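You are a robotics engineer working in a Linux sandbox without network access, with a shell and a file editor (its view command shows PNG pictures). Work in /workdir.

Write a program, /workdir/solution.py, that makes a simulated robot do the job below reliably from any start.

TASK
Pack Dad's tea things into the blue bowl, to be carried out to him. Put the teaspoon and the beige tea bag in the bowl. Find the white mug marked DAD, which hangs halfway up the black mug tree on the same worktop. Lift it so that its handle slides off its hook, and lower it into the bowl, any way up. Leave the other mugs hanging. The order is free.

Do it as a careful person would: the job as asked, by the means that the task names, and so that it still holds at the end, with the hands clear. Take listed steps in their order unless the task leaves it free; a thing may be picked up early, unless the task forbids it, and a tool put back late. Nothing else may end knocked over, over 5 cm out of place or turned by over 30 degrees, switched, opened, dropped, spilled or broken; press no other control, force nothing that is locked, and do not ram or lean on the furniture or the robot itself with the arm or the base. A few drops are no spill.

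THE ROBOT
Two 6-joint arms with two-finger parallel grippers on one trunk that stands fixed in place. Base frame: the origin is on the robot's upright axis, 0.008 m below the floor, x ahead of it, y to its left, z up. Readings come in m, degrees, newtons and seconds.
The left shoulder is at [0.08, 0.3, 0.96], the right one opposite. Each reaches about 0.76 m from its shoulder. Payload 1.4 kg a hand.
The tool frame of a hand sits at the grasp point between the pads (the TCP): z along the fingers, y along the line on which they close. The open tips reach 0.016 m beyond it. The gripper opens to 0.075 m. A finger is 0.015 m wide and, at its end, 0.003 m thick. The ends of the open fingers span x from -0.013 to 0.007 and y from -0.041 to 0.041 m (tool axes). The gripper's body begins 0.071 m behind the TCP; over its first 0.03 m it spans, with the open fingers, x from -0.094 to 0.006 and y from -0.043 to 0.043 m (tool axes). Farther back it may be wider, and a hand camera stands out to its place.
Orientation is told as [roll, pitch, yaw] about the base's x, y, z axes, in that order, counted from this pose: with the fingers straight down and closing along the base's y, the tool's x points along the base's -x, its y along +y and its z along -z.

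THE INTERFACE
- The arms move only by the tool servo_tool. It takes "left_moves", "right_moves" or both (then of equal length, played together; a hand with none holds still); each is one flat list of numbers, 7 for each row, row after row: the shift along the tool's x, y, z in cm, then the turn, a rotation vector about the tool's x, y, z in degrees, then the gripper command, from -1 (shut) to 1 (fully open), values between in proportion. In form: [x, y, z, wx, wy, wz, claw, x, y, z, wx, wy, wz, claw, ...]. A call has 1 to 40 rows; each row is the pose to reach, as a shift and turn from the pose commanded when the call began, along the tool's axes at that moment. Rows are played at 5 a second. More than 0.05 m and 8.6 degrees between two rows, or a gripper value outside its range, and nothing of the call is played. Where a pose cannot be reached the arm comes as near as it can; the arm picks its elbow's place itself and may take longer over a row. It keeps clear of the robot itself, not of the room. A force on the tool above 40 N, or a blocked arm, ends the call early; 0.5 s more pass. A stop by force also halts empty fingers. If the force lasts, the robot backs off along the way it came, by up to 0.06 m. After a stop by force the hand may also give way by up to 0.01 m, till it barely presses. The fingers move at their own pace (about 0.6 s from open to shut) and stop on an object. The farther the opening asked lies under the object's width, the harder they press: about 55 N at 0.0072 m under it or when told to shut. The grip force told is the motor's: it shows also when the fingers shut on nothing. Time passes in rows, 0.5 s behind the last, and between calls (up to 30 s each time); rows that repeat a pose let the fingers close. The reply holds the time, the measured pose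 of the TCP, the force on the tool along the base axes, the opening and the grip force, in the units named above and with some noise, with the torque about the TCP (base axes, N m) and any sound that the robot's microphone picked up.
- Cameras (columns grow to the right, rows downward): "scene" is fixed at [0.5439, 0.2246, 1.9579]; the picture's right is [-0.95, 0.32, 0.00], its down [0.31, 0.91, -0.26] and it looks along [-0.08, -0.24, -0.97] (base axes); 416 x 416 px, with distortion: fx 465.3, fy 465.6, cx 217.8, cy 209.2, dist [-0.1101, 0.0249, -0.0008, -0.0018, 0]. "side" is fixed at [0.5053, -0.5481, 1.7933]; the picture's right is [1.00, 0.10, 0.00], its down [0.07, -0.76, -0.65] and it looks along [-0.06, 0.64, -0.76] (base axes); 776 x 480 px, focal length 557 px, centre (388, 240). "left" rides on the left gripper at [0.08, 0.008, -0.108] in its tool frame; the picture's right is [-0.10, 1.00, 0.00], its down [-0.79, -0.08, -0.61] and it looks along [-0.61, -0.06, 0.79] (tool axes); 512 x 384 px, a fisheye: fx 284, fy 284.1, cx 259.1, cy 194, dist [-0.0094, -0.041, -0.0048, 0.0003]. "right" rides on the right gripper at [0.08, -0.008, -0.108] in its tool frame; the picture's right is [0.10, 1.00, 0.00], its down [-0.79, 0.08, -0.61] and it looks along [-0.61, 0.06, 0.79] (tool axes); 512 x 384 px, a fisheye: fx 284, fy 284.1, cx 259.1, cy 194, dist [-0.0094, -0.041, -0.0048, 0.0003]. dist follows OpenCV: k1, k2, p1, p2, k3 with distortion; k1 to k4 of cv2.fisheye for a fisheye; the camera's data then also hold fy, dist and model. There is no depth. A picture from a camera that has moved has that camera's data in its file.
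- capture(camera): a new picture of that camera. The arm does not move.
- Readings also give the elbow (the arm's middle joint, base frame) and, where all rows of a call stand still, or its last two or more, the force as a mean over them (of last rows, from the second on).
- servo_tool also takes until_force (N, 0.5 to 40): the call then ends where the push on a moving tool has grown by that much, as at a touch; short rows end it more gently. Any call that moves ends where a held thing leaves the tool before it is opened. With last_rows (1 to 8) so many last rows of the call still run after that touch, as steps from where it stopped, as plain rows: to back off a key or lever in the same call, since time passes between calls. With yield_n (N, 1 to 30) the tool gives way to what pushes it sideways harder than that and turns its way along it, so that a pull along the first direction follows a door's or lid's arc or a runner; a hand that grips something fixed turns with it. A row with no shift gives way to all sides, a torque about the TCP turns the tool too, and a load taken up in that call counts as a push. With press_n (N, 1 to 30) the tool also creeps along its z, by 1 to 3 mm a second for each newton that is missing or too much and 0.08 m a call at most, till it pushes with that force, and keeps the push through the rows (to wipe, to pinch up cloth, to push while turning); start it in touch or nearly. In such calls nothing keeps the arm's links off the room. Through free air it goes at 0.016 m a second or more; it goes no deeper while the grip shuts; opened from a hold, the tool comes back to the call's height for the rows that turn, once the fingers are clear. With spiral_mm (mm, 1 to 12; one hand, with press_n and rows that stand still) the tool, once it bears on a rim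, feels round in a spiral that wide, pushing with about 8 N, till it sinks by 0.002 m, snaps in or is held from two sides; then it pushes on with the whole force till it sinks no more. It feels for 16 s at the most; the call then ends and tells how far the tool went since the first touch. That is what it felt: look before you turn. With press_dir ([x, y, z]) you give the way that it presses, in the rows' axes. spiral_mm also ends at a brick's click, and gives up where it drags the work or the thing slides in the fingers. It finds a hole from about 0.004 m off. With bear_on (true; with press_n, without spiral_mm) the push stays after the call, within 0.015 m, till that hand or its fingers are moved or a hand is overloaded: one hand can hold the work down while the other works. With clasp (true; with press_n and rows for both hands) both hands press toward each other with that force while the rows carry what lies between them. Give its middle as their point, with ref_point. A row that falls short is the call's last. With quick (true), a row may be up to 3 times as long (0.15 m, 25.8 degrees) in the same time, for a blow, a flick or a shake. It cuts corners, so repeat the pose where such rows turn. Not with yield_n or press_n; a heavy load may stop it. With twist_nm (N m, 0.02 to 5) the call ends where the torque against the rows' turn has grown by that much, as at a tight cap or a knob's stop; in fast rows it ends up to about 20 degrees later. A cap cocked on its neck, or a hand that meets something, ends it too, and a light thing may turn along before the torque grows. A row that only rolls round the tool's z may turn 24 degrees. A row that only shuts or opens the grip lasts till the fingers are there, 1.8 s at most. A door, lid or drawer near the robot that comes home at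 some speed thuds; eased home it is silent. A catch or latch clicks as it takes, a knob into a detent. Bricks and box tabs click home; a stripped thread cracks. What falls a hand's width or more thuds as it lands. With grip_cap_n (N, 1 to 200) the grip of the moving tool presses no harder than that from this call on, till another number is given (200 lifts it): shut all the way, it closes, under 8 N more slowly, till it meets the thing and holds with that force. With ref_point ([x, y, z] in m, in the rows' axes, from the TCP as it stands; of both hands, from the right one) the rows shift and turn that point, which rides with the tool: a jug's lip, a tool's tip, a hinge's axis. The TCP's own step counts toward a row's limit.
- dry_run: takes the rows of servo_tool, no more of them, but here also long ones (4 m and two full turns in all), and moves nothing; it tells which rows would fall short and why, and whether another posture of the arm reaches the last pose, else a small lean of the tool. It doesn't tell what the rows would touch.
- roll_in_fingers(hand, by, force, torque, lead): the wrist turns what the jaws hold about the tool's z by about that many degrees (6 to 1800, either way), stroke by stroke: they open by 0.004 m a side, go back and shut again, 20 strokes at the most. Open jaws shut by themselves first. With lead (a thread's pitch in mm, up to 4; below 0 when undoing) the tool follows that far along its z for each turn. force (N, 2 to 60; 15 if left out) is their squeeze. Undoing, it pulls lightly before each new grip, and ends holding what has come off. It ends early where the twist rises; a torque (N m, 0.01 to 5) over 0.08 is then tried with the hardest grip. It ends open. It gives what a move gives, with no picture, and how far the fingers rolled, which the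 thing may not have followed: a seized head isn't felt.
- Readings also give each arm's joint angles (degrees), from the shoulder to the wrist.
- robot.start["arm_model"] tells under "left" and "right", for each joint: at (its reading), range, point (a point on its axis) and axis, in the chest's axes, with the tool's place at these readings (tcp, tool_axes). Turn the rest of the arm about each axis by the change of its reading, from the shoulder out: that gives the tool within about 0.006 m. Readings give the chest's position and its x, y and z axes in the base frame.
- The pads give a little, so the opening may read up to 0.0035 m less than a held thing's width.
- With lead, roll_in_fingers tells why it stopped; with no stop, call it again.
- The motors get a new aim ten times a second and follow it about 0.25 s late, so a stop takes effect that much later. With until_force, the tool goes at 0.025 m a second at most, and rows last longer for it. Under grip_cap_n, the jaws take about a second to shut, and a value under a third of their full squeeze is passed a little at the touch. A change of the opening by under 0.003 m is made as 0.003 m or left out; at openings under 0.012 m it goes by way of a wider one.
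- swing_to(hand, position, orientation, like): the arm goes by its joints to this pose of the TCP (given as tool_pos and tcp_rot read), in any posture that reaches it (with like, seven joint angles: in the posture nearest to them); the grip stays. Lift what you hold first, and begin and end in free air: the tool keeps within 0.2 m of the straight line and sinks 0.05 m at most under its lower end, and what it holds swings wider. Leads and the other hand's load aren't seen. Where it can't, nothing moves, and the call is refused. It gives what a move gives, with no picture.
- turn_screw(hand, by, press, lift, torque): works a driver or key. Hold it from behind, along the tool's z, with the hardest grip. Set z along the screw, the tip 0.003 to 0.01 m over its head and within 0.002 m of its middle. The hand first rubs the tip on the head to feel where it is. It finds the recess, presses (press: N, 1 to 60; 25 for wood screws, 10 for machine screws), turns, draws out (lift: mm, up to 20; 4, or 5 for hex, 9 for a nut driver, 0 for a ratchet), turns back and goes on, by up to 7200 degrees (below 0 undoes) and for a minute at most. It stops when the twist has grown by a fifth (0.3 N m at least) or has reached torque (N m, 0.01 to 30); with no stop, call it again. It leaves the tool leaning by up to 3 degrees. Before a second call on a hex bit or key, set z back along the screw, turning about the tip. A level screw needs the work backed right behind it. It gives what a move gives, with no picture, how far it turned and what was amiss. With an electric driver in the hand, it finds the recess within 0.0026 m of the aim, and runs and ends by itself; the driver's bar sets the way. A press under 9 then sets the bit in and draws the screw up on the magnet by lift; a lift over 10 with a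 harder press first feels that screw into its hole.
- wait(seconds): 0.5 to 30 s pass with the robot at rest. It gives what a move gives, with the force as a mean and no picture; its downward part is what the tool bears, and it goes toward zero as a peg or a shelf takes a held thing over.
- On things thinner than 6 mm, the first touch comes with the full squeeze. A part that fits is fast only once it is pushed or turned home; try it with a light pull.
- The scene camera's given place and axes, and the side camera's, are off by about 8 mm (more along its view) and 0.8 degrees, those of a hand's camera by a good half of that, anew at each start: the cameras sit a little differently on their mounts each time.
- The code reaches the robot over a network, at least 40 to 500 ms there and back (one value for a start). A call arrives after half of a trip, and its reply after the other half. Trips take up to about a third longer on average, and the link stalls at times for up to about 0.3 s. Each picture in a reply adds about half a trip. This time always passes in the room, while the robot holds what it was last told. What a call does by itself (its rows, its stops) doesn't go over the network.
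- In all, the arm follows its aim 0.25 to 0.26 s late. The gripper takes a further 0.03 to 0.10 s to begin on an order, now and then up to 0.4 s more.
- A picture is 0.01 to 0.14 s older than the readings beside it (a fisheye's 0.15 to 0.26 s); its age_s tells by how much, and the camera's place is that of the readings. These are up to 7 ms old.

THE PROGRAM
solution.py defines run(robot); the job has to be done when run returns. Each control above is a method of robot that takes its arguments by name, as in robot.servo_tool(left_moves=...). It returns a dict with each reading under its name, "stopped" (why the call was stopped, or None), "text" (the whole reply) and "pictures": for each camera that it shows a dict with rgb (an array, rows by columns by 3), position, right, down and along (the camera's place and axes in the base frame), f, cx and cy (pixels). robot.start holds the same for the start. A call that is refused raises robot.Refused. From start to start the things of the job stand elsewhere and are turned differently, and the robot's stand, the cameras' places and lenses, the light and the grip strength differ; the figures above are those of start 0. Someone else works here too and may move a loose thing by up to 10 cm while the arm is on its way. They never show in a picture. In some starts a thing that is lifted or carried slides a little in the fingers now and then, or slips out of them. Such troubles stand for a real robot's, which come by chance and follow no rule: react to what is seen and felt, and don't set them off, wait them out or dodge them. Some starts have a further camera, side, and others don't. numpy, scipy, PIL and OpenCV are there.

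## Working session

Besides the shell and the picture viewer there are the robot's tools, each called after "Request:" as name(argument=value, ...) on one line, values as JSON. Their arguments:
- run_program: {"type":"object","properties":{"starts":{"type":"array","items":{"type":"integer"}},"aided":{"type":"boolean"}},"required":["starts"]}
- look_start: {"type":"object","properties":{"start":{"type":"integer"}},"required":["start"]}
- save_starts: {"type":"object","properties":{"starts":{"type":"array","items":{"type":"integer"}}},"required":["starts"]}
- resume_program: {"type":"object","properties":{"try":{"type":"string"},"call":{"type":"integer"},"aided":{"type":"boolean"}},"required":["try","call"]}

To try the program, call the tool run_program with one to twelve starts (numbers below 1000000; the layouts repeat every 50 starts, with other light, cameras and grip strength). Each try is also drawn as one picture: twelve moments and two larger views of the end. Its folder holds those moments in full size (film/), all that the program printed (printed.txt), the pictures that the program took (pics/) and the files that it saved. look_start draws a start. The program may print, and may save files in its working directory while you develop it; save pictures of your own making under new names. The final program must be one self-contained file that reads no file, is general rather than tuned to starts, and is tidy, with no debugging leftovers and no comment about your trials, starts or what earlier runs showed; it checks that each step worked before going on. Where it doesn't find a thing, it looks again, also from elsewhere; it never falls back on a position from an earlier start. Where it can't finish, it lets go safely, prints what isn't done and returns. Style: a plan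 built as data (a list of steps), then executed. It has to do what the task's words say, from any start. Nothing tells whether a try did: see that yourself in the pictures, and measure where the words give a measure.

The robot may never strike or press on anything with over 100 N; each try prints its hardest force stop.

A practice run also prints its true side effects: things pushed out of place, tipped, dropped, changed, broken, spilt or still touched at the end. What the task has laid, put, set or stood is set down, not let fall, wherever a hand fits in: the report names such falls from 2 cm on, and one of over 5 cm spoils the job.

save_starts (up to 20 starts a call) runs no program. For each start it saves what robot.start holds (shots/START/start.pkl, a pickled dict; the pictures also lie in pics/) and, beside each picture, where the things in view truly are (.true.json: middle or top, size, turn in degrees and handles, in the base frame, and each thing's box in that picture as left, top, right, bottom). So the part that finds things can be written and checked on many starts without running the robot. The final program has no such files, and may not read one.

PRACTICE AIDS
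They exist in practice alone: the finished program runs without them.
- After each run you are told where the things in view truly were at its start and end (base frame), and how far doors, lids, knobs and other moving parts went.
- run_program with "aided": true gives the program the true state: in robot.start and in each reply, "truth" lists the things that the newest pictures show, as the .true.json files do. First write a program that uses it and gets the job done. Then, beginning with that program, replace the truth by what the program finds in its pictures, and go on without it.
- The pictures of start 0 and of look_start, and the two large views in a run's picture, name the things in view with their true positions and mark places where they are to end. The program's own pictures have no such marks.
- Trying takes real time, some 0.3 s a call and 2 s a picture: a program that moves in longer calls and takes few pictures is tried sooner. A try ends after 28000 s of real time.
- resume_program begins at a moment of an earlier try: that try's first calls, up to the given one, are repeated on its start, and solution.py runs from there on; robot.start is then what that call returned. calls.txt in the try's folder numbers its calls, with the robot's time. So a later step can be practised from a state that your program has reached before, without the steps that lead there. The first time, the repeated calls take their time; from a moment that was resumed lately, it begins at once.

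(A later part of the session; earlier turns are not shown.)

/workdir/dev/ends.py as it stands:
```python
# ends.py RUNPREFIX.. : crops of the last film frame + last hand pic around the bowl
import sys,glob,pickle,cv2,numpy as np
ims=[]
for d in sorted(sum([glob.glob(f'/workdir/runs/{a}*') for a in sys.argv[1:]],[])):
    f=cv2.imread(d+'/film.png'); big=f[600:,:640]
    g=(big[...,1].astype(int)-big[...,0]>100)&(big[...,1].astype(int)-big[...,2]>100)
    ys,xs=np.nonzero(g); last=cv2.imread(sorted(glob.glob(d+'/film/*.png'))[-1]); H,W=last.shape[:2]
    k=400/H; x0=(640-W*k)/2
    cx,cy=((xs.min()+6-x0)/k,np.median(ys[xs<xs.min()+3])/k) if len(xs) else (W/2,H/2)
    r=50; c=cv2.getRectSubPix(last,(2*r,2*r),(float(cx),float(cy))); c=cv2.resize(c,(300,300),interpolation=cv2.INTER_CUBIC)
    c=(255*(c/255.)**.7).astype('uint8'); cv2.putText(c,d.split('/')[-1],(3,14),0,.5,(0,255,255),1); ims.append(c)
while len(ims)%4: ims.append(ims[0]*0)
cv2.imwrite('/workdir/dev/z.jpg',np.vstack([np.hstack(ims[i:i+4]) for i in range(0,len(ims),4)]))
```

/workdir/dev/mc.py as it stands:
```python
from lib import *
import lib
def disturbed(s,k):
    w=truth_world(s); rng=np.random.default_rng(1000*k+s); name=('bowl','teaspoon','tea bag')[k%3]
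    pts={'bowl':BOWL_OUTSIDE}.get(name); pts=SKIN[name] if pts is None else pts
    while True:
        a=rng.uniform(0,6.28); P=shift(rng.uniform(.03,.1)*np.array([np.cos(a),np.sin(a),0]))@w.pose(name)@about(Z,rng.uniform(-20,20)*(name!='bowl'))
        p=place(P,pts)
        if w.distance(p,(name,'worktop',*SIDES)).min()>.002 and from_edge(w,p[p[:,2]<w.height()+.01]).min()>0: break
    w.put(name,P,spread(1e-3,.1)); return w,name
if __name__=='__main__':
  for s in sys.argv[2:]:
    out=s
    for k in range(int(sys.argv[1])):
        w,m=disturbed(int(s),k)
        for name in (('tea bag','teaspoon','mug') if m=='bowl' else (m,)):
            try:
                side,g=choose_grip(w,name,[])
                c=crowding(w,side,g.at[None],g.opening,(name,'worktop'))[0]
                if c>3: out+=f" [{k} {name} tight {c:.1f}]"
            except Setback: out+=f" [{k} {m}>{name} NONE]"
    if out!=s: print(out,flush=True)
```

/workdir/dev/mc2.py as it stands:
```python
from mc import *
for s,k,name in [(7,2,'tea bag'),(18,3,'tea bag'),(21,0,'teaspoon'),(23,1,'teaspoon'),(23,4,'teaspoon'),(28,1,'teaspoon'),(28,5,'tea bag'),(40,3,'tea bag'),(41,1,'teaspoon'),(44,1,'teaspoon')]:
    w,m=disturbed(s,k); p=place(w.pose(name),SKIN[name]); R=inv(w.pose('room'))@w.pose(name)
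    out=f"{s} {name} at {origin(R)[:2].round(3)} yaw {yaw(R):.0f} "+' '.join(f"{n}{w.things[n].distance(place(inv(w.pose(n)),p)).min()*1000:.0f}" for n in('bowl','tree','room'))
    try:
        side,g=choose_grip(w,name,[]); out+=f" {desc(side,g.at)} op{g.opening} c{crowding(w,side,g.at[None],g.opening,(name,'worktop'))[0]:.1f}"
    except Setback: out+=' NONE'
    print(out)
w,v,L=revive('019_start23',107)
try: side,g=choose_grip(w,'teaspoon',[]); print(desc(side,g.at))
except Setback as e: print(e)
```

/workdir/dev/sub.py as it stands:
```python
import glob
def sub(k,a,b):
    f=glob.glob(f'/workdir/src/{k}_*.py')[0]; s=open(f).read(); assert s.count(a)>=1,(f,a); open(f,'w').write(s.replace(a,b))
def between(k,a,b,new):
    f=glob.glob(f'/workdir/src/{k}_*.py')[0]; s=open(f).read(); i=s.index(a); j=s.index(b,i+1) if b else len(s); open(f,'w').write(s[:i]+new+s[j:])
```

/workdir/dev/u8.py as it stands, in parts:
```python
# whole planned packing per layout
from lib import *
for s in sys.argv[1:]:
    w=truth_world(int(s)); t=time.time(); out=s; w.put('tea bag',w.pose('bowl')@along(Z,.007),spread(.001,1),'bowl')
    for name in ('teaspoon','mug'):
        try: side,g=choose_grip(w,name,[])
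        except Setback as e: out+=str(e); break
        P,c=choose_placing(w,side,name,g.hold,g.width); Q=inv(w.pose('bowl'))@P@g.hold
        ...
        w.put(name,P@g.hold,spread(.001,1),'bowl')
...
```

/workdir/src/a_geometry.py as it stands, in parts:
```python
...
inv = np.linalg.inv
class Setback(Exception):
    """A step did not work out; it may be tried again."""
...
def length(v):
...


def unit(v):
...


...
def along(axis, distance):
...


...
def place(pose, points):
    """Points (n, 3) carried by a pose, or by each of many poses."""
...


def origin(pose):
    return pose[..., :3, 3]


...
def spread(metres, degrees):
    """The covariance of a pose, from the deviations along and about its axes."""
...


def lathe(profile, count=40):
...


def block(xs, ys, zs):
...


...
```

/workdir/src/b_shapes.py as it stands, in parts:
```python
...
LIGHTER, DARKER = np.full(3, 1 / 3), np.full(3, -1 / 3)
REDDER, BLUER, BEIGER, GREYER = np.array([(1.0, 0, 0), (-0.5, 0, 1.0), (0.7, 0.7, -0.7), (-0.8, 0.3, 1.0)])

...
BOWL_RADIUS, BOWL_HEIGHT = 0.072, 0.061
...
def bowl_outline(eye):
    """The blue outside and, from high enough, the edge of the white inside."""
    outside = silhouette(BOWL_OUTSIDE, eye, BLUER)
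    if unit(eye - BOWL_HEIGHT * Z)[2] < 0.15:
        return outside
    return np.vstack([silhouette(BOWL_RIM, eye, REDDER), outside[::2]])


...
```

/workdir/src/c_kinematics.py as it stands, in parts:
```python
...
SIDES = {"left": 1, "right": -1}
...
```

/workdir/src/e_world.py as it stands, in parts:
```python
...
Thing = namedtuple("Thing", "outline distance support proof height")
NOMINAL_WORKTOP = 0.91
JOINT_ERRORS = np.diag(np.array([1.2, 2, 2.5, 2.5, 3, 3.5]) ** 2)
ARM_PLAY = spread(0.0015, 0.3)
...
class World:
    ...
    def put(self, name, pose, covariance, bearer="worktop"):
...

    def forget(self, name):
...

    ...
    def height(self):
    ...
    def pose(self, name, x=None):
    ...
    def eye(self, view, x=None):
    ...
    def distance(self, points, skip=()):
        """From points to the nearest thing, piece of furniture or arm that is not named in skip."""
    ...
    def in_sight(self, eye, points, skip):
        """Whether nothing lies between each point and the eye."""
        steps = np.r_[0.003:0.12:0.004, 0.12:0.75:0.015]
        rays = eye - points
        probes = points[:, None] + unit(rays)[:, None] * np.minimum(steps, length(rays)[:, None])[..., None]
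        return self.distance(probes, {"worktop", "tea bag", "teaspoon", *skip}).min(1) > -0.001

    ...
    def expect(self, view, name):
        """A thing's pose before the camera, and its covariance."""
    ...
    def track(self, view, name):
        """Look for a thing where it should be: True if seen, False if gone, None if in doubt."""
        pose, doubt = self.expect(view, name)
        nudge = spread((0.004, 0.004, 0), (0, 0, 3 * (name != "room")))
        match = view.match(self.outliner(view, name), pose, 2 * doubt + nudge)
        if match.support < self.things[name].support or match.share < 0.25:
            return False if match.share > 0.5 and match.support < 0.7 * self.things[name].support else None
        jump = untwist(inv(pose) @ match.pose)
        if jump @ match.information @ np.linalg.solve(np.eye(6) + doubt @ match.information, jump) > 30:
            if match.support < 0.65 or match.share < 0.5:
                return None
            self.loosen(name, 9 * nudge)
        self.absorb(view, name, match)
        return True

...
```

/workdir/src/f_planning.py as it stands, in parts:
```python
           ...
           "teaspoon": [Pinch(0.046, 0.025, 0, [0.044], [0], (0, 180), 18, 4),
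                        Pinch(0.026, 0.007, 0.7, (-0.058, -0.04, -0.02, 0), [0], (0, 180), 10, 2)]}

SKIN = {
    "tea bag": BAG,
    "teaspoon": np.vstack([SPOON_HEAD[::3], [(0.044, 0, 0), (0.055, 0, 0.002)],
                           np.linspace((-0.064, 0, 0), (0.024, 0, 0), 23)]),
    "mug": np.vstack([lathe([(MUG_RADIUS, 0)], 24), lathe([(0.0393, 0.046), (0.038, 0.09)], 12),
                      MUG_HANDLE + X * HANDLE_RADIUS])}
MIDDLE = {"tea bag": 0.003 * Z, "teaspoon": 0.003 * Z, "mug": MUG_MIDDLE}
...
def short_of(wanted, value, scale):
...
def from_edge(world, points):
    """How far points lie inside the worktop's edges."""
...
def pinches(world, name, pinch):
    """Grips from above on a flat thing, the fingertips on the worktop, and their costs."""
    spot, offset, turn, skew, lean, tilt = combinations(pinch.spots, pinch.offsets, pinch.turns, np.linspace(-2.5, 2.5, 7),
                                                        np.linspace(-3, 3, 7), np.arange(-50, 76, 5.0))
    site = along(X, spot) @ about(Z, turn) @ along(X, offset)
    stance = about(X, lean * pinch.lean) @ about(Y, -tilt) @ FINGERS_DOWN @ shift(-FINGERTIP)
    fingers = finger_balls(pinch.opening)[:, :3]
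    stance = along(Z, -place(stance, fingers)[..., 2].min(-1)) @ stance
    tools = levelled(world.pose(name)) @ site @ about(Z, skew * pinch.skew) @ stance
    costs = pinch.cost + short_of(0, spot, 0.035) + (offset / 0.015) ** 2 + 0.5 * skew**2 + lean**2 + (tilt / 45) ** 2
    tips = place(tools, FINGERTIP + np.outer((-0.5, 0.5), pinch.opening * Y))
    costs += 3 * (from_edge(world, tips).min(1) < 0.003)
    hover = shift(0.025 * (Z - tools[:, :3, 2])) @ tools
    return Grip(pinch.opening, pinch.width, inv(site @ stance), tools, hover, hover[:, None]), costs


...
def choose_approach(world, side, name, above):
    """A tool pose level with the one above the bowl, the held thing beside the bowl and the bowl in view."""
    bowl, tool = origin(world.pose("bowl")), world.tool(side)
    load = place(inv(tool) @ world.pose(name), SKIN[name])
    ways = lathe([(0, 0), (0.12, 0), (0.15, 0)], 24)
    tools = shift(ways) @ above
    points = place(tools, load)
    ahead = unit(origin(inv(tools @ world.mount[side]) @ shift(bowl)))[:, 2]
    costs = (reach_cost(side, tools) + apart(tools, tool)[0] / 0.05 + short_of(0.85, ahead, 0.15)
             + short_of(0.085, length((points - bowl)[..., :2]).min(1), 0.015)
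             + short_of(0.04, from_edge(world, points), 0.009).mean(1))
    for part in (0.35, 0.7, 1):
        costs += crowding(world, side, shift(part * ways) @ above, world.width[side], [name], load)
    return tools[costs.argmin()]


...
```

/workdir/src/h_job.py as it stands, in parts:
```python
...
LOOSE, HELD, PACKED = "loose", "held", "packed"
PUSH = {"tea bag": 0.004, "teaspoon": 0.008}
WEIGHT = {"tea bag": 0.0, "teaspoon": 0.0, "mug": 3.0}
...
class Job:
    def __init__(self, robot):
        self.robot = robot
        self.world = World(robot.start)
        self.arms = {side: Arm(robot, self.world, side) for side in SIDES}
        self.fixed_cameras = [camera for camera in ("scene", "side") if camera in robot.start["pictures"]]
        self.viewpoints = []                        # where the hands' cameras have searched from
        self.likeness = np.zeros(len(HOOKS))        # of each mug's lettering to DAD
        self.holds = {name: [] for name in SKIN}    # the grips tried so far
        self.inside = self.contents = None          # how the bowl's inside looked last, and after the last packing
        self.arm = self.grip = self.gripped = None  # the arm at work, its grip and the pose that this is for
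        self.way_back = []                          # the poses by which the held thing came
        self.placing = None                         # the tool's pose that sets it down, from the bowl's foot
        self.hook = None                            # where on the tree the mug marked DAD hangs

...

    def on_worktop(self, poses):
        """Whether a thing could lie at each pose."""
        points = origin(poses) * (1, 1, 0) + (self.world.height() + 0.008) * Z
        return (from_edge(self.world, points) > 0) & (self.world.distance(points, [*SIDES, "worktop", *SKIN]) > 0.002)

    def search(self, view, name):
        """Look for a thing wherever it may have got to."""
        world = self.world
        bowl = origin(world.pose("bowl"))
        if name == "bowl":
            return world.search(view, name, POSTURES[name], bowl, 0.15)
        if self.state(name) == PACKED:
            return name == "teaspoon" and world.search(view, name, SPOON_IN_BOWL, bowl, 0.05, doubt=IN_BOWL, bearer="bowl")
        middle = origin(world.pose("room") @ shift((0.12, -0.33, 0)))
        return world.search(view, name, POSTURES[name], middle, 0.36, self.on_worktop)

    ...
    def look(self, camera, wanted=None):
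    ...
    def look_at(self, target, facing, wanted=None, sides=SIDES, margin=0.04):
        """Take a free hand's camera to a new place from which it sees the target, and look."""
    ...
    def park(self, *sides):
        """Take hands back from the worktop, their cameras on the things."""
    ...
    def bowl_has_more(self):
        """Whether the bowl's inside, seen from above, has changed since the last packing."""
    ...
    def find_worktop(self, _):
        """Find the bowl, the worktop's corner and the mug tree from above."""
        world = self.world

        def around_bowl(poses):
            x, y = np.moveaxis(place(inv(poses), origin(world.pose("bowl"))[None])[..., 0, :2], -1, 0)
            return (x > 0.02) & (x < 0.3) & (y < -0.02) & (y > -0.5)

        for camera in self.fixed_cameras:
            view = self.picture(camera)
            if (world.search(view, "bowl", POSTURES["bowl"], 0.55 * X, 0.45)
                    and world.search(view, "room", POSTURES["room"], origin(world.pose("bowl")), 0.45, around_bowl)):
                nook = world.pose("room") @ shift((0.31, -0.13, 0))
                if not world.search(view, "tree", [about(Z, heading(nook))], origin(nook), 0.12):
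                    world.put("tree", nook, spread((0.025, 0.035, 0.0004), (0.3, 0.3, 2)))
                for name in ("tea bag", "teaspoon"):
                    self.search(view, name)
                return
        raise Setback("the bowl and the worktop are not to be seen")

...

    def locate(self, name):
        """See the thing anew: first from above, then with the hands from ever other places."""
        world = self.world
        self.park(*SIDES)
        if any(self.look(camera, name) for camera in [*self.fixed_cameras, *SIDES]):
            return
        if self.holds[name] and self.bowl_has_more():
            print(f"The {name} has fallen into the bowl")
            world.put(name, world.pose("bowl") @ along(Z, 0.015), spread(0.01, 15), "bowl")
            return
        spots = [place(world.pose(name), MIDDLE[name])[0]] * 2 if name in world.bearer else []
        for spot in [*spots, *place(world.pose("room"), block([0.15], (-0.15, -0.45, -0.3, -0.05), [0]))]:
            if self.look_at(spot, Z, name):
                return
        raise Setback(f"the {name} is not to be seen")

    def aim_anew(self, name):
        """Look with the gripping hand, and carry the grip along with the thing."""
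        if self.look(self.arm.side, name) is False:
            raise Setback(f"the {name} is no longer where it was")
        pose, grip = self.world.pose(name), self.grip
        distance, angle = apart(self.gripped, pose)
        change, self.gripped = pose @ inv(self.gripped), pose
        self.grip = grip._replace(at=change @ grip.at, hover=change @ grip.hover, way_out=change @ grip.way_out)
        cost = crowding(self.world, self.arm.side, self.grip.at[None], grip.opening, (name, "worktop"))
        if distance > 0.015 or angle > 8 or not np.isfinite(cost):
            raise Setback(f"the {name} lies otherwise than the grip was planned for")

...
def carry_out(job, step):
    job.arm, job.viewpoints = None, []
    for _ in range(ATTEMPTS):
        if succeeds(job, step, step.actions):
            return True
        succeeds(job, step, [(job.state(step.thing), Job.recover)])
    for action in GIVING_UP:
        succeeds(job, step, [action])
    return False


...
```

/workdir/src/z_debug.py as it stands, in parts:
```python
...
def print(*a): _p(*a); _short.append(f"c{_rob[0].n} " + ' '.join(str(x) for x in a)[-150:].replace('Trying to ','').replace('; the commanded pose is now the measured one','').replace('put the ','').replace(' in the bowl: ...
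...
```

View /workdir/dev/z.jpg

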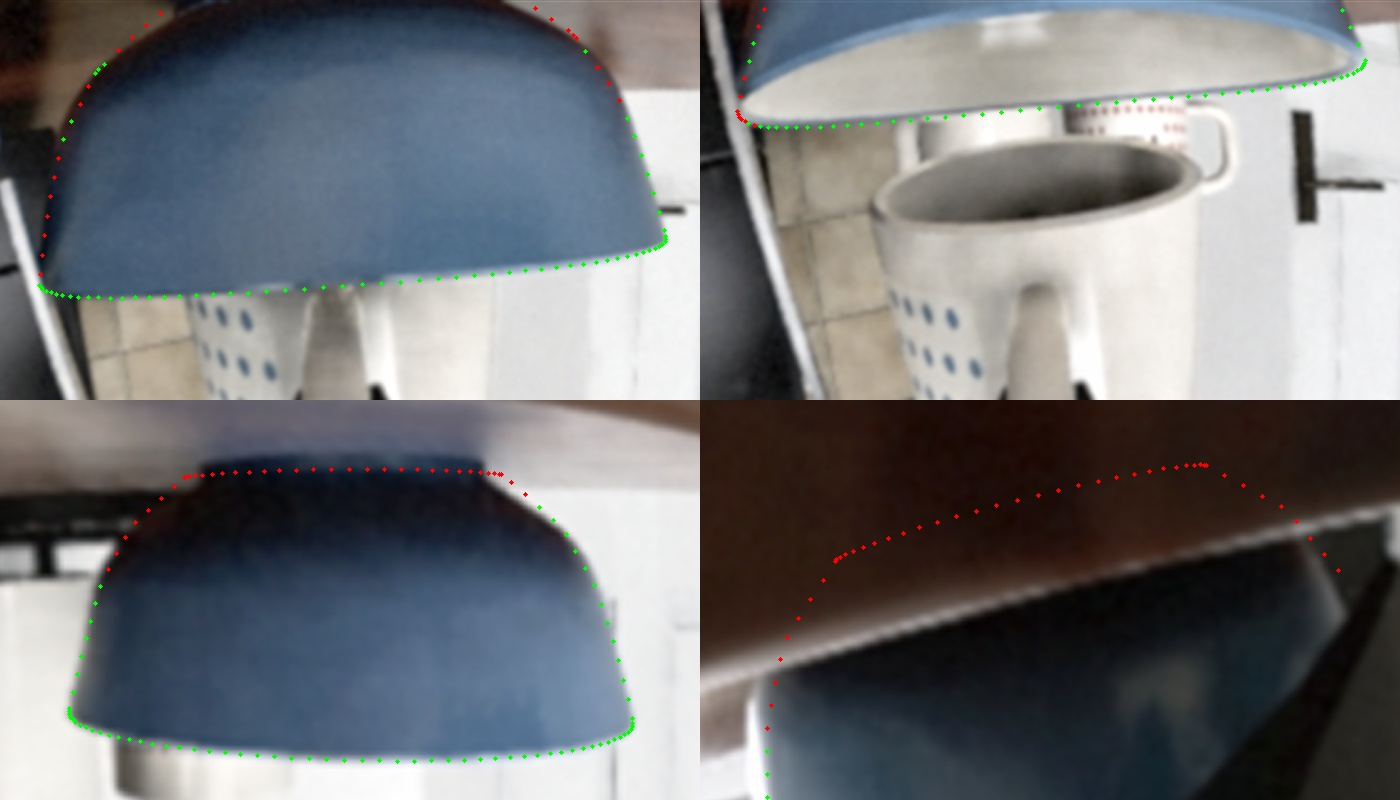

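```bash
cd /workdir/dev && python3 - <<'EOF'
from sub import *
sub('b','(-0.5, 0, 1.0)','(-1.5, 0, 1.4)')
sub('b','''    if unit(eye - BOWL_HEIGHT * Z)[2] < 0.15:
        return outside
''','''    if unit(eye - BOWL_HEIGHT * Z)[2] < 0.15:
        return outside[outside[:, 0, 2] > 0.02]
''')
sub('e','''        return self.distance(probes, {"worktop", "tea bag", "teaspoon", *skip}).min(1) > -0.001''','''        below = ["worktop"] if eye[2] > self.height() else []
        return self.distance(probes, {*FLAT, *below, *skip}).min(1) > -0.001''')
sub('e','NOMINAL_WORKTOP = 0.91\n','FLAT = ("tea bag", "teaspoon")\nNOMINAL_WORKTOP = 0.91\n')
sub('e','''        pose, doubt = self.expect(view, name)
        nudge''','''        pose, doubt = self.expect(view, name)
        if name in FLAT and unit(origin(inv(pose)))[2] < 0.17:      # edge-on
            return None
        nudge''')
sub('h','for name in ("tea bag", "teaspoon"):','for name in FLAT:')
sub('f','''    costs += 3 * (from_edge(world, tips).min(1) < 0.003)
''','''    costs += 3 * (from_edge(world, tips).min(1) < 0.003)
    costs += short_of(tilt, 50, 7)      # the camera would see the thing edge-on
''')
sub('f','(-0.058, -0.04, -0.02, 0), [0], (0, 180), 10, 2)','(-0.058, -0.04, -0.02, 0), [0], (0, 180), 7, 2)')
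sub('h','"teaspoon": 0.008}','"teaspoon": 0.011}')
sub('f','lathe([(0, 0), (0.12, 0), (0.15, 0)], 24)','lathe([(0, 0), (0.12, 0), (0.15, 0), (0.18, 0)], 24)')
sub('f','short_of(0.085, length((points - bowl)[..., :2]).min(1), 0.015)','short_of(0.11, length((points - bowl)[..., :2]).min(1), 0.018)')
between('h','    def on_worktop(','    def search(','''    def on_worktop(self, poses):
        """Whether the thing that is sought could lie at each pose."""
        world = self.world
        points = origin(poses) * (1, 1, 0) + (world.height() + 0.008) * Z
        free = (from_edge(world, points) > 0.012) & (world.distance(points, [*SIDES, "worktop", *SKIN]) > 0.002)
        for spot in self.empty_spots:
            free &= length(points - spot) > 0.015
        return free

''')
sub('h','''        self.likeness = np.zeros''','''        self.empty_spots = []                       # where the thing that is sought turned out not to be
        self.likeness = np.zeros''')
between('h','    def locate(','    def aim_anew(','''    def locate(self, name):
        """See the thing anew: first from above, then with the hands from ever other places."""
        world = self.world
        self.park(*SIDES)
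        spots = [place(world.pose(name), MIDDLE[name])[0]] * 2 if name in world.bearer else []
        for camera in [*self.fixed_cameras, *SIDES]:
            seen = self.look(camera, name)
            if seen:
                return
            if seen is False and camera == "scene" and name in FLAT:
                self.empty_spots.append(spots[0])
                world.forget(name)
        if self.holds[name] and self.bowl_has_more():
            print(f"The {name} has fallen into the bowl")
            world.put(name, world.pose("bowl") @ along(Z, 0.015), spread(0.01, 15), "bowl")
            return
        self.empty_spots = []
        for spot in [*spots, *place(world.pose("room"), block([0.15], (-0.15, -0.45, -0.3, -0.05), [0]))]:
            if self.look_at(spot, Z, name):
                return
        raise Setback(f"the {name} is not to be seen")

''')
sub('h','job.arm, job.viewpoints = None, []','job.arm, job.viewpoints, job.empty_spots = None, [], []')
EOF
./par u8.py | cut -d'|' -f1,2 | awk '{print $1,$3,$4,$5,$6,$7}' | paste - - - - ; python3 mc2.py | cut -c1-120; cd ..; ./mk
```

```text
0 r w7 t20 l0 s0	1 l w7 t40 l0 s6	2 r w25 t25 l0 s30	3 r w7 t30 l0 s0
4 r w7 t15 l0 s0	5 r w7 t20 l0 s0	6 l w7 t50 l0 s0	7 r w25 t25 l0 s30
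8 r w7 t35 l0 s0	9 r w7 t35 l0 s0	10 r w25 t50 l8 s0	11 r w7 t35 l0 s0
12 r w7 t20 l0 s0	13 r w7 t20 l0 s0	14 l w7 t35 l0 s0	15 r w25 t35 l0 s15
16 r w7 t20 l0 s0	17 r w25 t50 l-4 s30	18 r w25 t50 l4 s30	19 r w7 t40 l0 s6
20 r w25 t30 l0 s15	21 l w25 t40 l4 s0	22 r w25 t50 l8 s45	23 r w7 t55 l0 s12
24 r w7 t45 l2 s18	25 r w7 t25 l0 s0	26 r w7 t25 l0 s0	27 r w7 t50 l0 s12
28 r w25 t35 l0 s30	29 r w7 t45 l0 s6	30 l w7 t45 l0 s12	31 r w7 t40 l0 s6
32 r w25 t25 l0 s30	33 r w7 t45 l0 s0	34 l w7 t50 l0 s0	35 l w7 t50 l0 s0
36 r w25 t50 l-4 s45	37 r w7 t25 l0 s0	38 r w25 t50 l-4 s45	39 r w7 t20 l0 s0
40 r w25 t30 l0 s0	41 l w25 t50 l0 s30	42 r w25 t35 l0 s15	43 r w7 t50 l0 s0
44 r w7 t30 l0 s0	45 r w7 t40 l0 s0	46 r w7 t40 l0 s6	47 r w7 t40 l0 s12
48 r w7 t30 l0 s0	49 r w7 t25 l0 s0		
7 tea bag at [ 0.14  -0.087] yaw -107 bowl5 tree47 room39 L tilt  45 lean   4 q [-32, 61, 21, 56, -17, -12] op0.064 c5.1
18 tea bag at [ 0.168 -0.156] yaw -69 bowl6 tree20 room39 L tilt  50 lean   2 q [-11, 57, 30, 60, 40, 47] op0.064 c3.8
21 teaspoon at [ 0.13  -0.364] yaw 112 bowl3 tree161 room20 NONE
23 teaspoon at [ 0.177 -0.257] yaw -3 bowl32 tree62 room23 NONE
23 teaspoon at [ 0.188 -0.198] yaw -10 bowl5 tree45 room38 NONE
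28 teaspoon at [ 0.184 -0.257] yaw 175 bowl5 tree61 room32 NONE
28 tea bag at [ 0.149 -0.164] yaw 123 bowl11 tree45 room39 L tilt  35 lean   4 q [-13, 51, 30, 67, 16, 30] op0.064 c4.6
40 tea bag at [ 0.158 -0.07 ] yaw 20 bowl33 tree36 room39 L tilt  60 lean   0 q [0, 61, 24, 52, 48, 39] op0.075 c0.0
41 teaspoon at [ 0.089 -0.39 ] yaw 35 bowl119 tree151 room33 NONE
44 teaspoon at [ 0.165 -0.514] yaw 97 bowl89 tree175 room3 NONE
R tilt  65 lean   0 q [22, 20, 105, -9, 11, 5]
```

Request:
run_program(starts=[27,41,33,21,4,11,13,14], aided=true)

```text
start 27: the program ran to its end; ended at 275 s after 130 calls; force stops 0; side effects: tea bag was let fall 2 cm into its place; picture: runs/021_start27/film.png
truly, at the start (base frame, m): teaspoon middle [0.612, -0.177, 0.922], turned -53.0 degrees; cereal bowl middle [0.614, 0.028, 0.949], turned -83.0 degrees; tea bag middle [0.681, 0.164, 0.922], turned 42.0 degrees; mug middle [0.731, 0.164, 1.11], turned 172.0 degrees; microwave door middle [0.757, -0.268, 1.062], turned to 0.0 degrees (shut 0.0, open 100.0); mug middle [0.774, 0.224, 0.995], turned 117.0 degrees; microwave stop button middle [0.767, -0.486, 0.965], slid to -0.0 (shut 0.0, open 0.002); mug middle [0.766, 0.085, 0.995], turned -123.0 degrees; mug tree middle [0.81, 0.152, 1.126], turned -83.0 degrees; microwave start button middle [0.772, -0.529, 0.965], slid to -0.0 (shut 0.0, open 0.002)
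truly, at the end (base frame, m): teaspoon middle [0.608, 0.011, 0.96], turned 89.0 degrees; cereal bowl middle [0.614, 0.028, 0.949], turned -83.0 degrees; tea bag middle [0.613, 0.027, 0.929], turned 59.0 degrees; mug middle [0.617, 0.047, 0.997], turned -178.0 degrees
truly, parts that move: microwave door turns from 0 (shut) to 100 (open) degrees: 0 at the start, 0 to 0 on the way, 0 at the end; microwave stop button slides from 0 (shut) to 2 (open) mm: -0 at the start, -0 to -0 on the way, -0 at the end; microwave start button slides from 0 (shut) to 2 (open) mm: -0 at the start, -0 to -0 on the way, -0 at the end; microwave turntable turns from 0 (shut) to 90 (open) degrees: 0 at the start, 0 to 0 on the way, 0 at the end; microwave time dial turns from 0 (shut) to 330 (open) degrees: 0 at the start, 0 to 0 on the way, 0 at the end; pan cupboard door turns from 0 (shut) to 108 (open) degrees: 0 at the start, 0 to 0 on the way, 0 at the end
chg0.00 gap-1 bag:l t50 l0 s0 w43 chg0.70 gap-3 oon:r t50 l-0 s12 w7 chg0.60 dad[0.89 0.36] mug:l t91 l-0 s0 w10 gap1 chg0.92

start 41: the program ran to its end; ended at 252 s after 126 calls; force stops 0; side effects: none; picture: runs/021_start41/film.png
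truly, at the start (base frame, m): teaspoon middle [0.554, -0.083, 0.916], turned 22.0 degrees; cereal bowl middle [0.629, 0.11, 0.944], turned 95.0 degrees; tea bag middle [0.545, 0.233, 0.916], turned 177.0 degrees; mug middle [0.765, 0.164, 1.104], turned 166.0 degrees; microwave stop button middle [0.688, -0.429, 0.96], slid to -0.0 (shut 0.0, open 0.002); microwave start button middle [0.689, -0.473, 0.96], slid to -0.0 (shut 0.0, open 0.002); microwave door middle [0.7, -0.212, 1.056], turned to 0.0 degrees (shut 0.0, open 100.0); microwave time dial middle [0.679, -0.452, 1.062], turned to 0.0 degrees (shut 0.0, open 330.0); mug middle [0.814, 0.22, 0.989], turned 111.0 degrees
truly, at the end (base frame, m): teaspoon middle [0.656, 0.141, 0.961], turned -83.0 degrees; cereal bowl middle [0.63, 0.11, 0.944], turned 95.0 degrees; tea bag middle [0.628, 0.11, 0.923], turned 153.0 degrees; mug middle [0.611, 0.106, 0.991], turned -149.0 degrees; microwave door middle [0.7, -0.212, 1.056], turned to 0.0 degrees (shut 0.0, open 100.0)
truly, parts that move: microwave stop button slides from 0 (shut) to 2 (open) mm: -0 at the start, -0 to -0 on the way, -0 at the end; microwave start button slides from 0 (shut) to 2 (open) mm: -0 at the start, -0 to -0 on the way, -0 at the end; microwave door turns from 0 (shut) to 100 (open) degrees: 0 at the start, 0 to 0 on the way, 0 at the end; microwave time dial turns from 0 (shut) to 330 (open) degrees: 0 at the start, 0 to 0 on the way, 0 at the end; microwave turntable turns from 0 (shut) to 90 (open) degrees: 0 at the start, 0 to 0 on the way, 0 at the end; pan cupboard door turns from 0 (shut) to 108 (open) degrees: 0 at the start, 0 to 0 on the way, 0 at the end
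chg0.00 gap-0 bag:l t35 l0 s0 w46 chg0.45 gap-2 oon:l t50 l0 s30 w21 chg0.24 dad[0.66 0.  ] mug:l t86 l0 s0 w10 gap7 chg0.93

start 33: the program ran to its end; ended at 246 s after 127 calls; force stops 0; side effects: none; picture: runs/021_start33/film.png
truly, at the start (base frame, m): teaspoon middle [0.565, -0.118, 0.922], turned -5.0 degrees; cereal bowl middle [0.561, 0.085, 0.949], turned -103.0 degrees; tea bag middle [0.568, 0.245, 0.922], turned 94.0 degrees; mug middle [0.735, 0.223, 1.109], turned 168.0 degrees; microwave stop button middle [0.677, -0.372, 0.965], slid to -0.0 (shut 0.0, open 0.002); microwave start button middle [0.679, -0.416, 0.965], slid to -0.0 (shut 0.0, open 0.002); microwave time dial middle [0.669, -0.395, 1.067], turned to 0.0 degrees (shut 0.0, open 330.0); microwave door middle [0.684, -0.154, 1.062], turned to 0.0 degrees (shut 0.0, open 100.0); mug middle [0.783, 0.28, 0.994], turned 113.0 degrees; mug middle [0.765, 0.142, 0.994], turned -127.0 degrees; mug tree middle [0.813, 0.206, 1.125], turned -87.0 degrees; bakeware cupboard door middle [0.543, -0.483, 0.517], turned to 0.0 degrees (shut 0.0, open 108.0)
truly, at the end (base frame, m): teaspoon middle [0.546, 0.099, 0.959], turned -33.0 degrees; cereal bowl middle [0.561, 0.085, 0.949], turned -103.0 degrees; tea bag middle [0.56, 0.087, 0.928], turned 58.0 degrees; mug middle [0.56, 0.059, 0.99], turned -164.0 degrees; microwave door middle [0.684, -0.154, 1.062], turned to 0.0 degrees (shut 0.0, open 100.0); microwave time dial middle [0.669, -0.395, 1.067], turned to 0.0 degrees (shut 0.0, open 330.0)
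truly, parts that move: microwave stop button slides from 0 (shut) to 2 (open) mm: -0 at the start, -0 to -0 on the way, -0 at the end; microwave start button slides from 0 (shut) to 2 (open) mm: -0 at the start, -0 to -0 on the way, -0 at the end; microwave time dial turns from 0 (shut) to 330 (open) degrees: 0 at the start, 0 to 0 on the way, 0 at the end; microwave door turns from 0 (shut) to 100 (open) degrees: 0 at the start, 0 to 0 on the way, 0 at the end; bakeware cupboard door turns from 0 (shut) to 108 (open) degrees: 0 at the start, 0 to 0 on the way, 0 at the end; microwave turntable turns from 0 (shut) to 90 (open) degrees: 0 at the start, 0 to 0 on the way, 0 at the end; pan cupboard door turns from 0 (shut) to 108 (open) degrees: 0 at the start, 0 to 0 on the way, 0 at the end
chg0.00 gap-1 bag:l t25 l0 s0 w46 chg0.40 gap-3 oon:r t45 l-0 s0 w7 chg0.36 dad[0.76 0.  ] mug:l t90 l-0 s0 w10 gap-0 chg0.85

start 21: the program ran to its end; ended at 385 s after 178 calls; force stops 0; side effects: none; picture: runs/021_start21/film.png
truly, at the start (base frame, m): teaspoon middle [0.621, -0.002, 0.908], turned 115.0 degrees; cereal bowl middle [0.562, 0.175, 0.935], turned -91.0 degrees; tea bag middle [0.601, 0.325, 0.908], turned -149.0 degrees; mug middle [0.697, 0.321, 1.095], turned 168.0 degrees; microwave start button middle [0.697, -0.38, 0.951], slid to -0.0 (shut 0.0, open 0.002); microwave time dial middle [0.687, -0.359, 1.053], turned to 0.0 degrees (shut 0.0, open 330.0); mug middle [0.728, 0.24, 0.98], turned -127.0 degrees; mug middle [0.744, 0.379, 0.98], turned 113.0 degrees; mug tree middle [0.776, 0.305, 1.112], turned -87.0 degrees; microwave door middle [0.699, -0.118, 1.048], turned to 0.0 degrees (shut 0.0, open 100.0); bakeware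 cupboard door middle [0.562, -0.449, 0.503], turned to 0.0 degrees (shut 0.0, open 108.0)
truly, at the end (base frame, m): teaspoon middle [0.546, 0.124, 0.957], turned 125.0 degrees; cereal bowl middle [0.562, 0.176, 0.935], turned -91.0 degrees; tea bag middle [0.563, 0.176, 0.915], turned -117.0 degrees; mug middle [0.562, 0.172, 0.976], turned -108.0 degrees; microwave time dial middle [0.687, -0.359, 1.053], turned to 0.0 degrees (shut 0.0, open 330.0)
truly, parts that move: microwave start button slides from 0 (shut) to 2 (open) mm: -0 at the start, -0 to -0 on the way, -0 at the end; microwave time dial turns from 0 (shut) to 330 (open) degrees: 0 at the start, 0 to 0 on the way, 0 at the end; microwave door turns from 0 (shut) to 100 (open) degrees: 0 at the start, 0 to 0 on the way, 0 at the end; bakeware cupboard door turns from 0 (shut) to 108 (open) degrees: 0 at the start, 0 to 0 on the way, 0 at the end; microwave turntable turns from 0 (shut) to 90 (open) degrees: 0 at the start, 0 to 0 on the way, 0 at the end; pan cupboard door turns from 0 (shut) to 108 (open) degrees: 0 at the start, 0 to 0 on the way, 0 at the end; microwave stop button slides from 0 (shut) to 2 (open) mm: -0 at the start, -0 to -0 on the way, -0 at the end
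c56 teaspoon: the teaspoon is not in the fingers
c62 teaspoon: the teaspoon lies otherwise than the grip was planned for
c88 teaspoon: stopped in row 5 (left hand): the held thing left the tool
chg0.00 gap-1 bag:l t50 l-0 s0 w45 chg0.49 gap23 gap-1 oon:l t35 l4 s6 w7 gap-2 oon:l t35 l0 s18 w6 chg0.47 dad[0.84 0.35] mug:l t91 l1 s0 w10 gap12 chg0.92

start 4: the program ran to its end; ended at 270 s after 120 calls; force stops 0; side effects: none; picture: runs/021_start4/film.png
truly, at the start (base frame, m): teaspoon middle [0.519, -0.276, 0.916], turned 8.0 degrees; cereal bowl middle [0.558, -0.073, 0.943], turned -89.0 degrees; tea bag middle [0.568, 0.069, 0.916], turned -106.0 degrees; mug middle [0.688, 0.051, 1.104], turned 166.0 degrees; microwave stop button middle [0.663, -0.584, 0.96], slid to -0.0 (shut 0.0, open 0.002); microwave time dial middle [0.655, -0.607, 1.061], turned to 0.0 degrees (shut 0.0, open 330.0); mug middle [0.736, 0.107, 0.989], turned 111.0 degrees; microwave door middle [0.674, -0.366, 1.056], turned to 0.0 degrees (shut 0.0, open 100.0)
truly, at the end (base frame, m): teaspoon middle [0.601, -0.077, 0.96], turned 122.0 degrees; cereal bowl middle [0.559, -0.071, 0.943], turned -85.0 degrees; tea bag middle [0.558, -0.072, 0.923], turned -117.0 degrees; mug middle [0.544, -0.076, 0.985], turned 144.0 degrees; microwave door middle [0.674, -0.366, 1.056], turned to 0.0 degrees (shut 0.0, open 100.0)
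truly, parts that move: microwave stop button slides from 0 (shut) to 2 (open) mm: -0 at the start, -0 to -0 on the way, -0 at the end; microwave time dial turns from 0 (shut) to 330 (open) degrees: 0 at the start, 0 to 0 on the way, 0 at the end; microwave door turns from 0 (shut) to 100 (open) degrees: 0 at the start, 0 to 0 on the way, 0 at the end; microwave turntable turns from 0 (shut) to 90 (open) degrees: 0 at the start, 0 to 0 on the way, 0 at the end; microwave start button slides from 0 (shut) to 2 (open) mm: -0 at the start, -0 to -0 on the way, -0 at the end; pan cupboard door turns from 0 (shut) to 108 (open) degrees: 0 at the start, 0 to 0 on the way, 0 at the end
chg0.00 gap-0 bag:l t30 l0 s0 w44 chg0.46 gap-2 oon:r t25 l0 s0 w21 chg0.21 dad[0.83 0.  ] mug:l t91 l0 s0 w10 gap1 chg0.90

start 11: the program ran to its end; ended at 233 s after 120 calls; force stops 0; side effects: none; picture: runs/021_start11/film.png
truly, at the start (base frame, m): teaspoon middle [0.621, -0.215, 0.914], turned 177.0 degrees; cereal bowl middle [0.59, 0.061, 0.941], turned -84.0 degrees; tea bag middle [0.558, 0.222, 0.914], turned 107.0 degrees; mug middle [0.729, 0.207, 1.102], turned 168.0 degrees; microwave stop button middle [0.725, -0.446, 0.958], slid to -0.0 (shut 0.0, open 0.002); microwave door middle [0.73, -0.228, 1.054], turned to 0.0 degrees (shut 0.0, open 100.0); microwave start button middle [0.728, -0.49, 0.958], slid to -0.0 (shut 0.0, open 0.002); mug middle [0.776, 0.264, 0.987], turned 113.0 degrees; microwave time dial middle [0.718, -0.468, 1.059], turned to 0.0 degrees (shut 0.0, open 330.0); mug middle [0.76, 0.126, 0.987], turned -127.0 degrees; mug tree middle [0.808, 0.19, 1.118], turned -87.0 degrees
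truly, at the end (base frame, m): teaspoon middle [0.6, 0.098, 0.958], turned -151.0 degrees; cereal bowl middle [0.59, 0.061, 0.941], turned -83.0 degrees; tea bag middle [0.589, 0.062, 0.921], turned 135.0 degrees; mug middle [0.586, 0.056, 0.987], turned 105.0 degrees
truly, parts that move: microwave stop button slides from 0 (shut) to 2 (open) mm: -0 at the start, -0 to -0 on the way, -0 at the end; microwave door turns from 0 (shut) to 100 (open) degrees: 0 at the start, 0 to 0 on the way, 0 at the end; microwave start button slides from 0 (shut) to 2 (open) mm: -0 at the start, -0 to -0 on the way, -0 at the end; microwave time dial turns from 0 (shut) to 330 (open) degrees: 0 at the start, 0 to 0 on the way, 0 at the end; microwave turntable turns from 0 (shut) to 90 (open) degrees: 0 at the start, 0 to 0 on the way, 0 at the end; pan cupboard door turns from 0 (shut) to 108 (open) degrees: 0 at the start, 0 to 0 on the way, 0 at the end
chg0.00 gap-1 bag:l t45 l-0 s0 w47 chg0.50 gap-3 oon:r t35 l0 s0 w6 chg0.42 dad[0.65 0.31] mug:l t91 l-0 s0 w10 gap-1 chg0.94

start 13: the program ran to its end; ended at 427 s after 199 calls; force stops 0; side effects: none; picture: runs/021_start13/film.png
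truly, at the start (base frame, m): teaspoon middle [0.509, -0.21, 0.914], turned 158.0 degrees; cereal bowl middle [0.561, -0.024, 0.941], turned -93.0 degrees; tea bag middle [0.585, 0.148, 0.914], turned 159.0 degrees; mug middle [0.7, 0.089, 1.102], turned 162.0 degrees; microwave stop button middle [0.626, -0.476, 0.957], slid to -0.0 (shut 0.0, open 0.002); microwave door middle [0.655, -0.26, 1.054], turned to 0.0 degrees (shut 0.0, open 100.0); microwave start button middle [0.624, -0.52, 0.957], slid to -0.0 (shut 0.0, open 0.002); microwave time dial middle [0.616, -0.497, 1.059], turned to 0.0 degrees (shut 0.0, open 330.0); mug middle [0.754, 0.141, 0.987], turned 107.0 degrees
truly, at the end (base frame, m): teaspoon middle [0.577, -0.012, 0.949], turned -131.0 degrees; cereal bowl middle [0.561, -0.025, 0.941], turned -92.0 degrees; tea bag middle [0.562, -0.024, 0.921], turned 146.0 degrees; mug middle [0.534, -0.018, 0.983], turned 91.0 degrees; microwave door middle [0.655, -0.26, 1.054], turned to 0.0 degrees (shut 0.0, open 100.0); microwave time dial middle [0.616, -0.497, 1.059], turned to 0.0 degrees (shut 0.0, open 330.0)
truly, parts that move: microwave stop button slides from 0 (shut) to 2 (open) mm: -0 at the start, -0 to -0 on the way, -0 at the end; microwave door turns from 0 (shut) to 100 (open) degrees: 0 at the start, 0 to 0 on the way, 0 at the end; microwave start button slides from 0 (shut) to 2 (open) mm: -0 at the start, -0 to -0 on the way, -0 at the end; microwave time dial turns from 0 (shut) to 330 (open) degrees: 0 at the start, 0 to 0 on the way, 0 at the end; microwave turntable turns from 0 (shut) to 90 (open) degrees: 0 at the start, 0 to 0 on the way, 0 at the end; pan cupboard door turns from 0 (shut) to 108 (open) degrees: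 0 at the start, 0 to 0 on the way, 0 at the end
c61 teaspoon: stopped in row 5 (right hand): the held thing left the tool
c91 teaspoon: stopped in row 17 (right hand): the held thing left the tool
c112 teaspoon: stopped in row 5 (right hand): the held thing left the tool
chg0.00 gap-1 bag:l t30 l0 s0 w44 chg0.45 gap-2 gap-2 oon:r t20 l0 s0 w7 gap1 gap2 oon:r t30 l-0 s0 w21 chg0.36 dad[0.79 0.  ] mug:l t92 l-0 s0 w10 gap0 chg0.89

start 14: the program ran to its end; ended at 254 s after 124 calls; force stops 0; side effects: none; picture: runs/021_start14/film.png
truly, at the start (base frame, m): teaspoon middle [0.551, 0.009, 0.907], turned 145.0 degrees; cereal bowl middle [0.556, 0.177, 0.934], turned 101.0 degrees; tea bag middle [0.561, 0.317, 0.907], turned 25.0 degrees; mug middle [0.687, 0.3, 1.094], turned 170.0 degrees; microwave stop button middle [0.697, -0.332, 0.95], slid to -0.0 (shut 0.0, open 0.002); microwave start button middle [0.7, -0.376, 0.95], slid to -0.0 (shut 0.0, open 0.002); mug middle [0.72, 0.219, 0.979], turned -125.0 degrees; mug middle [0.733, 0.358, 0.979], turned 115.0 degrees; mug tree middle [0.766, 0.285, 1.11], turned -85.0 degrees; microwave door middle [0.696, -0.114, 1.047], turned to 0.0 degrees (shut 0.0, open 100.0); bakeware cupboard door middle [0.567, -0.448, 0.502], turned to 0.0 degrees (shut 0.0, open 108.0)
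truly, at the end (base frame, m): teaspoon middle [0.587, 0.193, 0.949], turned 157.0 degrees; cereal bowl middle [0.556, 0.177, 0.934], turned 101.0 degrees; tea bag middle [0.558, 0.177, 0.914], turned 43.0 degrees; mug middle [0.544, 0.157, 0.982], turned -151.0 degrees
truly, parts that move: microwave stop button slides from 0 (shut) to 2 (open) mm: -0 at the start, -0 to -0 on the way, -0 at the end; microwave start button slides from 0 (shut) to 2 (open) mm: -0 at the start, -0 to -0 on the way, -0 at the end; microwave door turns from 0 (shut) to 100 (open) degrees: 0 at the start, 0 to 0 on the way, 0 at the end; bakeware cupboard door turns from 0 (shut) to 108 (open) degrees: 0 at the start, 0 to 0 on the way, 0 at the end; microwave time dial turns from 0 (shut) to 330 (open) degrees: 0 at the start, 0 to 0 on the way, 0 at the end; microwave turntable turns from 0 (shut) to 90 (open) degrees: 0 at the start, 0 to 0 on the way, 0 at the end; pan cupboard door turns from 0 (shut) to 108 (open) degrees: 0 at the start, 0 to 0 on the way, 0 at the end
chg0.00 gap-2 bag:l t40 l-0 s5 w44 chg0.44 gap-2 oon:l t35 l-0 s0 w6 chg0.34 dad[0.8  0.41] mug:l t91 l0 s0 w11 gap1 chg0.91
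```

```bash
cd /workdir; f(){ sed -n "/$2/,/$3/p" runs/021_start$1/detail.txt | grep -v "^>" | cut -c1-170 | sed 's/dad.*//'; }; f 27 "> take tea bag" "> confirm tea bag"; echo; f 21 " c46 " " c62 "; python3 dev/ends.py 021 020_start2 020_start36 020_start18
```

```text
     c29 l n1 at [0.661 0.181 0.015] miss [0 0 0] 0.0 b [ 0.1 -0.9  0.2] F [-3  1  1] w 0.0429 g 7
     c30 l n7 at [0.649 0.195 0.057] miss [-1  1  0] 0.2 b [ 0.1 -0.9  0.2] F [ 0  0 -1] w 0.0429 g 7
  pic9 c31 scene bowl+0.98/1.0 tree+0.75/0.6 room+0.96/0.8 spoon+1.00/1.0 |  bowl[-5,2,0]  bag[-5,3,-1] poon[-4,1,0] 
     c32 l n7 at [0.624 0.16  0.121] miss [  0   2 -12] 1.2 b [ 0.  -0.8  0.4] F [-7  2 -2] w 0.0429 g 6
  pic10 c33 left bowl+0.77/1.0 tree+0.59/0.7 room+0.99/0.4 spoonX0.00/0.6 |  bowl[-5,2,-1]  bag[-5,1,-2] poon[-4,1,-1] 
     c34 l n7 at [0.622 0.157 0.108] miss [0 0 1] 0.3 b [ 0.  -0.8  0.4] F [ 8 -1  2] w 0.0429 g 7
  pic11 c35 left bowl+0.74/1.0 tree+0.58/0.6 room+1.00/0.5 spoonX0.03/0.6 |  bowl[-5,2,-1]  bag[-5,2,-2] poon[-4,2,-1] 
     c36 l n6 at [0.625 0.162 0.117] miss [ 0  0 -8] 1.0 b [ 0.  -0.8  0.4] F [-4  1 -2] w 0.0429 g 6
  pic12 c37 left bowl+0.77/1.0 tree+0.60/0.7 room+0.98/0.4 spoonX0.00/0.6 |  bowl[-5,2,-1]  bag[-5,1,-1] poon[-5,2,-1] 
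     c38 l n7 at [0.622 0.157 0.107] miss [-1  0  2] 0.4 b [ 0.  -0.8  0.4] F [ 7 -1  2] w 0.0429 g 7
  pic13 c39 left bowl+0.75/1.0 tree+0.58/0.6 room+1.00/0.5 spoonX0.07/0.6 |  bowl[-5,2,-2]  bag[-6,2,-2] poon[-4,2,-1] 
     c40 l n13 at [0.592 0.04  0.075] miss [-2  1 -6] 0.3 b [ 0.  -0.8  0.4] F [ 5 -1  2] w 0.0429 g 7
     c41 l n3 at [0.591 0.041 0.073] miss [-1  1 -4] 0.2 b [ 0.  -0.8  0.4] F [ 4 -1  1] w 0.0429 g 7
     c42 l n2 at [0.59  0.042 0.065] miss [ 0 -1  4] 0.5 b [-0.1 -0.2 -0. ] F [ 8 -4  2] w 0.0429 g 7
     c43 l n2 at [0.59  0.041 0.073] miss [ 0  1 -3] 0.1 b [-0.2 -0.4  0.1] F [-1  1 -2] w 0.0429 g 7
     c44 l n2 at [0.591 0.041 0.071] miss [-1  1 -2] 0.6 b [-0.2 -0.1 -0.2] F [ 5 -2  1] w 0.0429 g 7
  pic14 c45 left bowl+0.81/0.9 tree+0.66/0.6 room+0.99/0.4 spoon+0.99/1.0 |  bowl[-5,2,-2]  bag[-6,4,-3] poon[-5,2,-2] 
     c46 l n9 at [0.588 0.041 0.048] miss [ 1  0 -3] 0.3 b [-0.2 -0.1  0. ] F [1 0 2] w 0.0429 g 7
     c47 l n1 at [0.588 0.042 0.047] miss [0 0 0] 0.0 b [ 0.  -0.2 -0.1] F [-5  2 -1] w 0.0608 g 0
     c48 l n10 at [0.564 0.057 0.11 ] miss [-1  0  1] 0.1 b [ 0.  -0.2 -0.1] F [-1  0 -3] w 0.0608 g 0

  pic15 c46 scene bowl+0.98/1.0 tree+0.82/0.7 room+0.95/0.8 spoon+1.00/1.0 |  bowl[-2,0,1]  bag[0,-3,10] poon[-4,2,1] 
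  pic16 c47 scene bowl+0.96/1.0 tree+0.82/0.7 room+0.95/0.8 spoon+1.00/1.0 |  bowl[-2,0,1]  bag[0,-3,10] poon[-4,2,1] 
     c48 l n21 at [0.547 0.072 0.109] miss [ 0  2 -3] 0.5 b [-0.1 -0.  -0.2] F [-6  3 -3] w 0.0447 g 0
  pic17 c49 left bowl+1.00/0.4 room.1.00/0.2 spoon+0.95/0.9 |  bowl[-3,0,1]  bag[0,-3,10] poon[-4,2,1] 
     c50 l n4 at [0.584 0.055 0.071] miss [-1  1 -4] 0.8 b [-0.1 -0.  -0.2] F [-9  4 -3] w 0.0447 g 0
  pic18 c51 left bowl+0.93/0.4 room.0.98/0.2 spoon+0.93/0.7 |  bowl[-3,1,1]  bag[0,-3,10] poon[-4,2,1] 
     c52 l n9 at [0.593 0.044 0.036] miss [ 0  1 -2] 0.3 b [-0.1 -0.  -0.2] F [-2  2  1] w 0.0447 g 0
  pic19 c53 left bowl+0.67/0.3 spoon.0.08/0.4 |  bowl[-3,1,1]  bag[0,-3,10] poon[52,-51,1] 
     c54 l n2 at [0.594 0.044 0.046] miss [ -1   1 -12] 1.0 b [ 0.1 -0.4  0. ] F [-9  4 -4] w 0.0447 g 0
     c56 l n1 at [0.593 0.044 0.041] miss [0 0 0] 0.0 b [ 0.1 -0.4  0. ] F [0 0 0] w 0.0 g 45
Trying to put the teaspoon in the bowl: the teaspoon is not in the fingers
     c57 l n1 at [0.593 0.045 0.041] miss [0 0 0] 0.0 b [ 0.1 -0.4  0. ] F [-5  3 -1] w 0.0464 g 0
     c58 l n9 at [0.575 0.065 0.092] miss [-1  0  2] 0.3 b [ 0.1 -0.4  0. ] F [ 1  0 -2] w 0.0464 g 0
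     c59 l n21 at [0.264 0.246 0.22 ] miss [ 1 -1 -6] 1.1 b [ 0.1 -0.5  0.2] F [ 0 -3  2] w 0.0464 g 0
  pic20 c60 scene bowl+0.98/1.0 tree+0.82/0.7 room+0.95/0.8 spoonX0.00/1.0 |  bowl[-3,1,1]  bag[0,-3,10] poon[-4,1,1] 
     c61 l n18 at [0.525 0.056 0.098] miss [1 0 0] 0.5 b [ 0.1 -0.5  0.2] F [-5  3 -2] w 0.0264 g 0
  pic21 c62 left bowl+0.88/0.4 room.1.00/0.2 spoon+0.98/1.0 |  bowl[-3,1,1]  bag[0,-3,10] poon[-3,0,1] 
```

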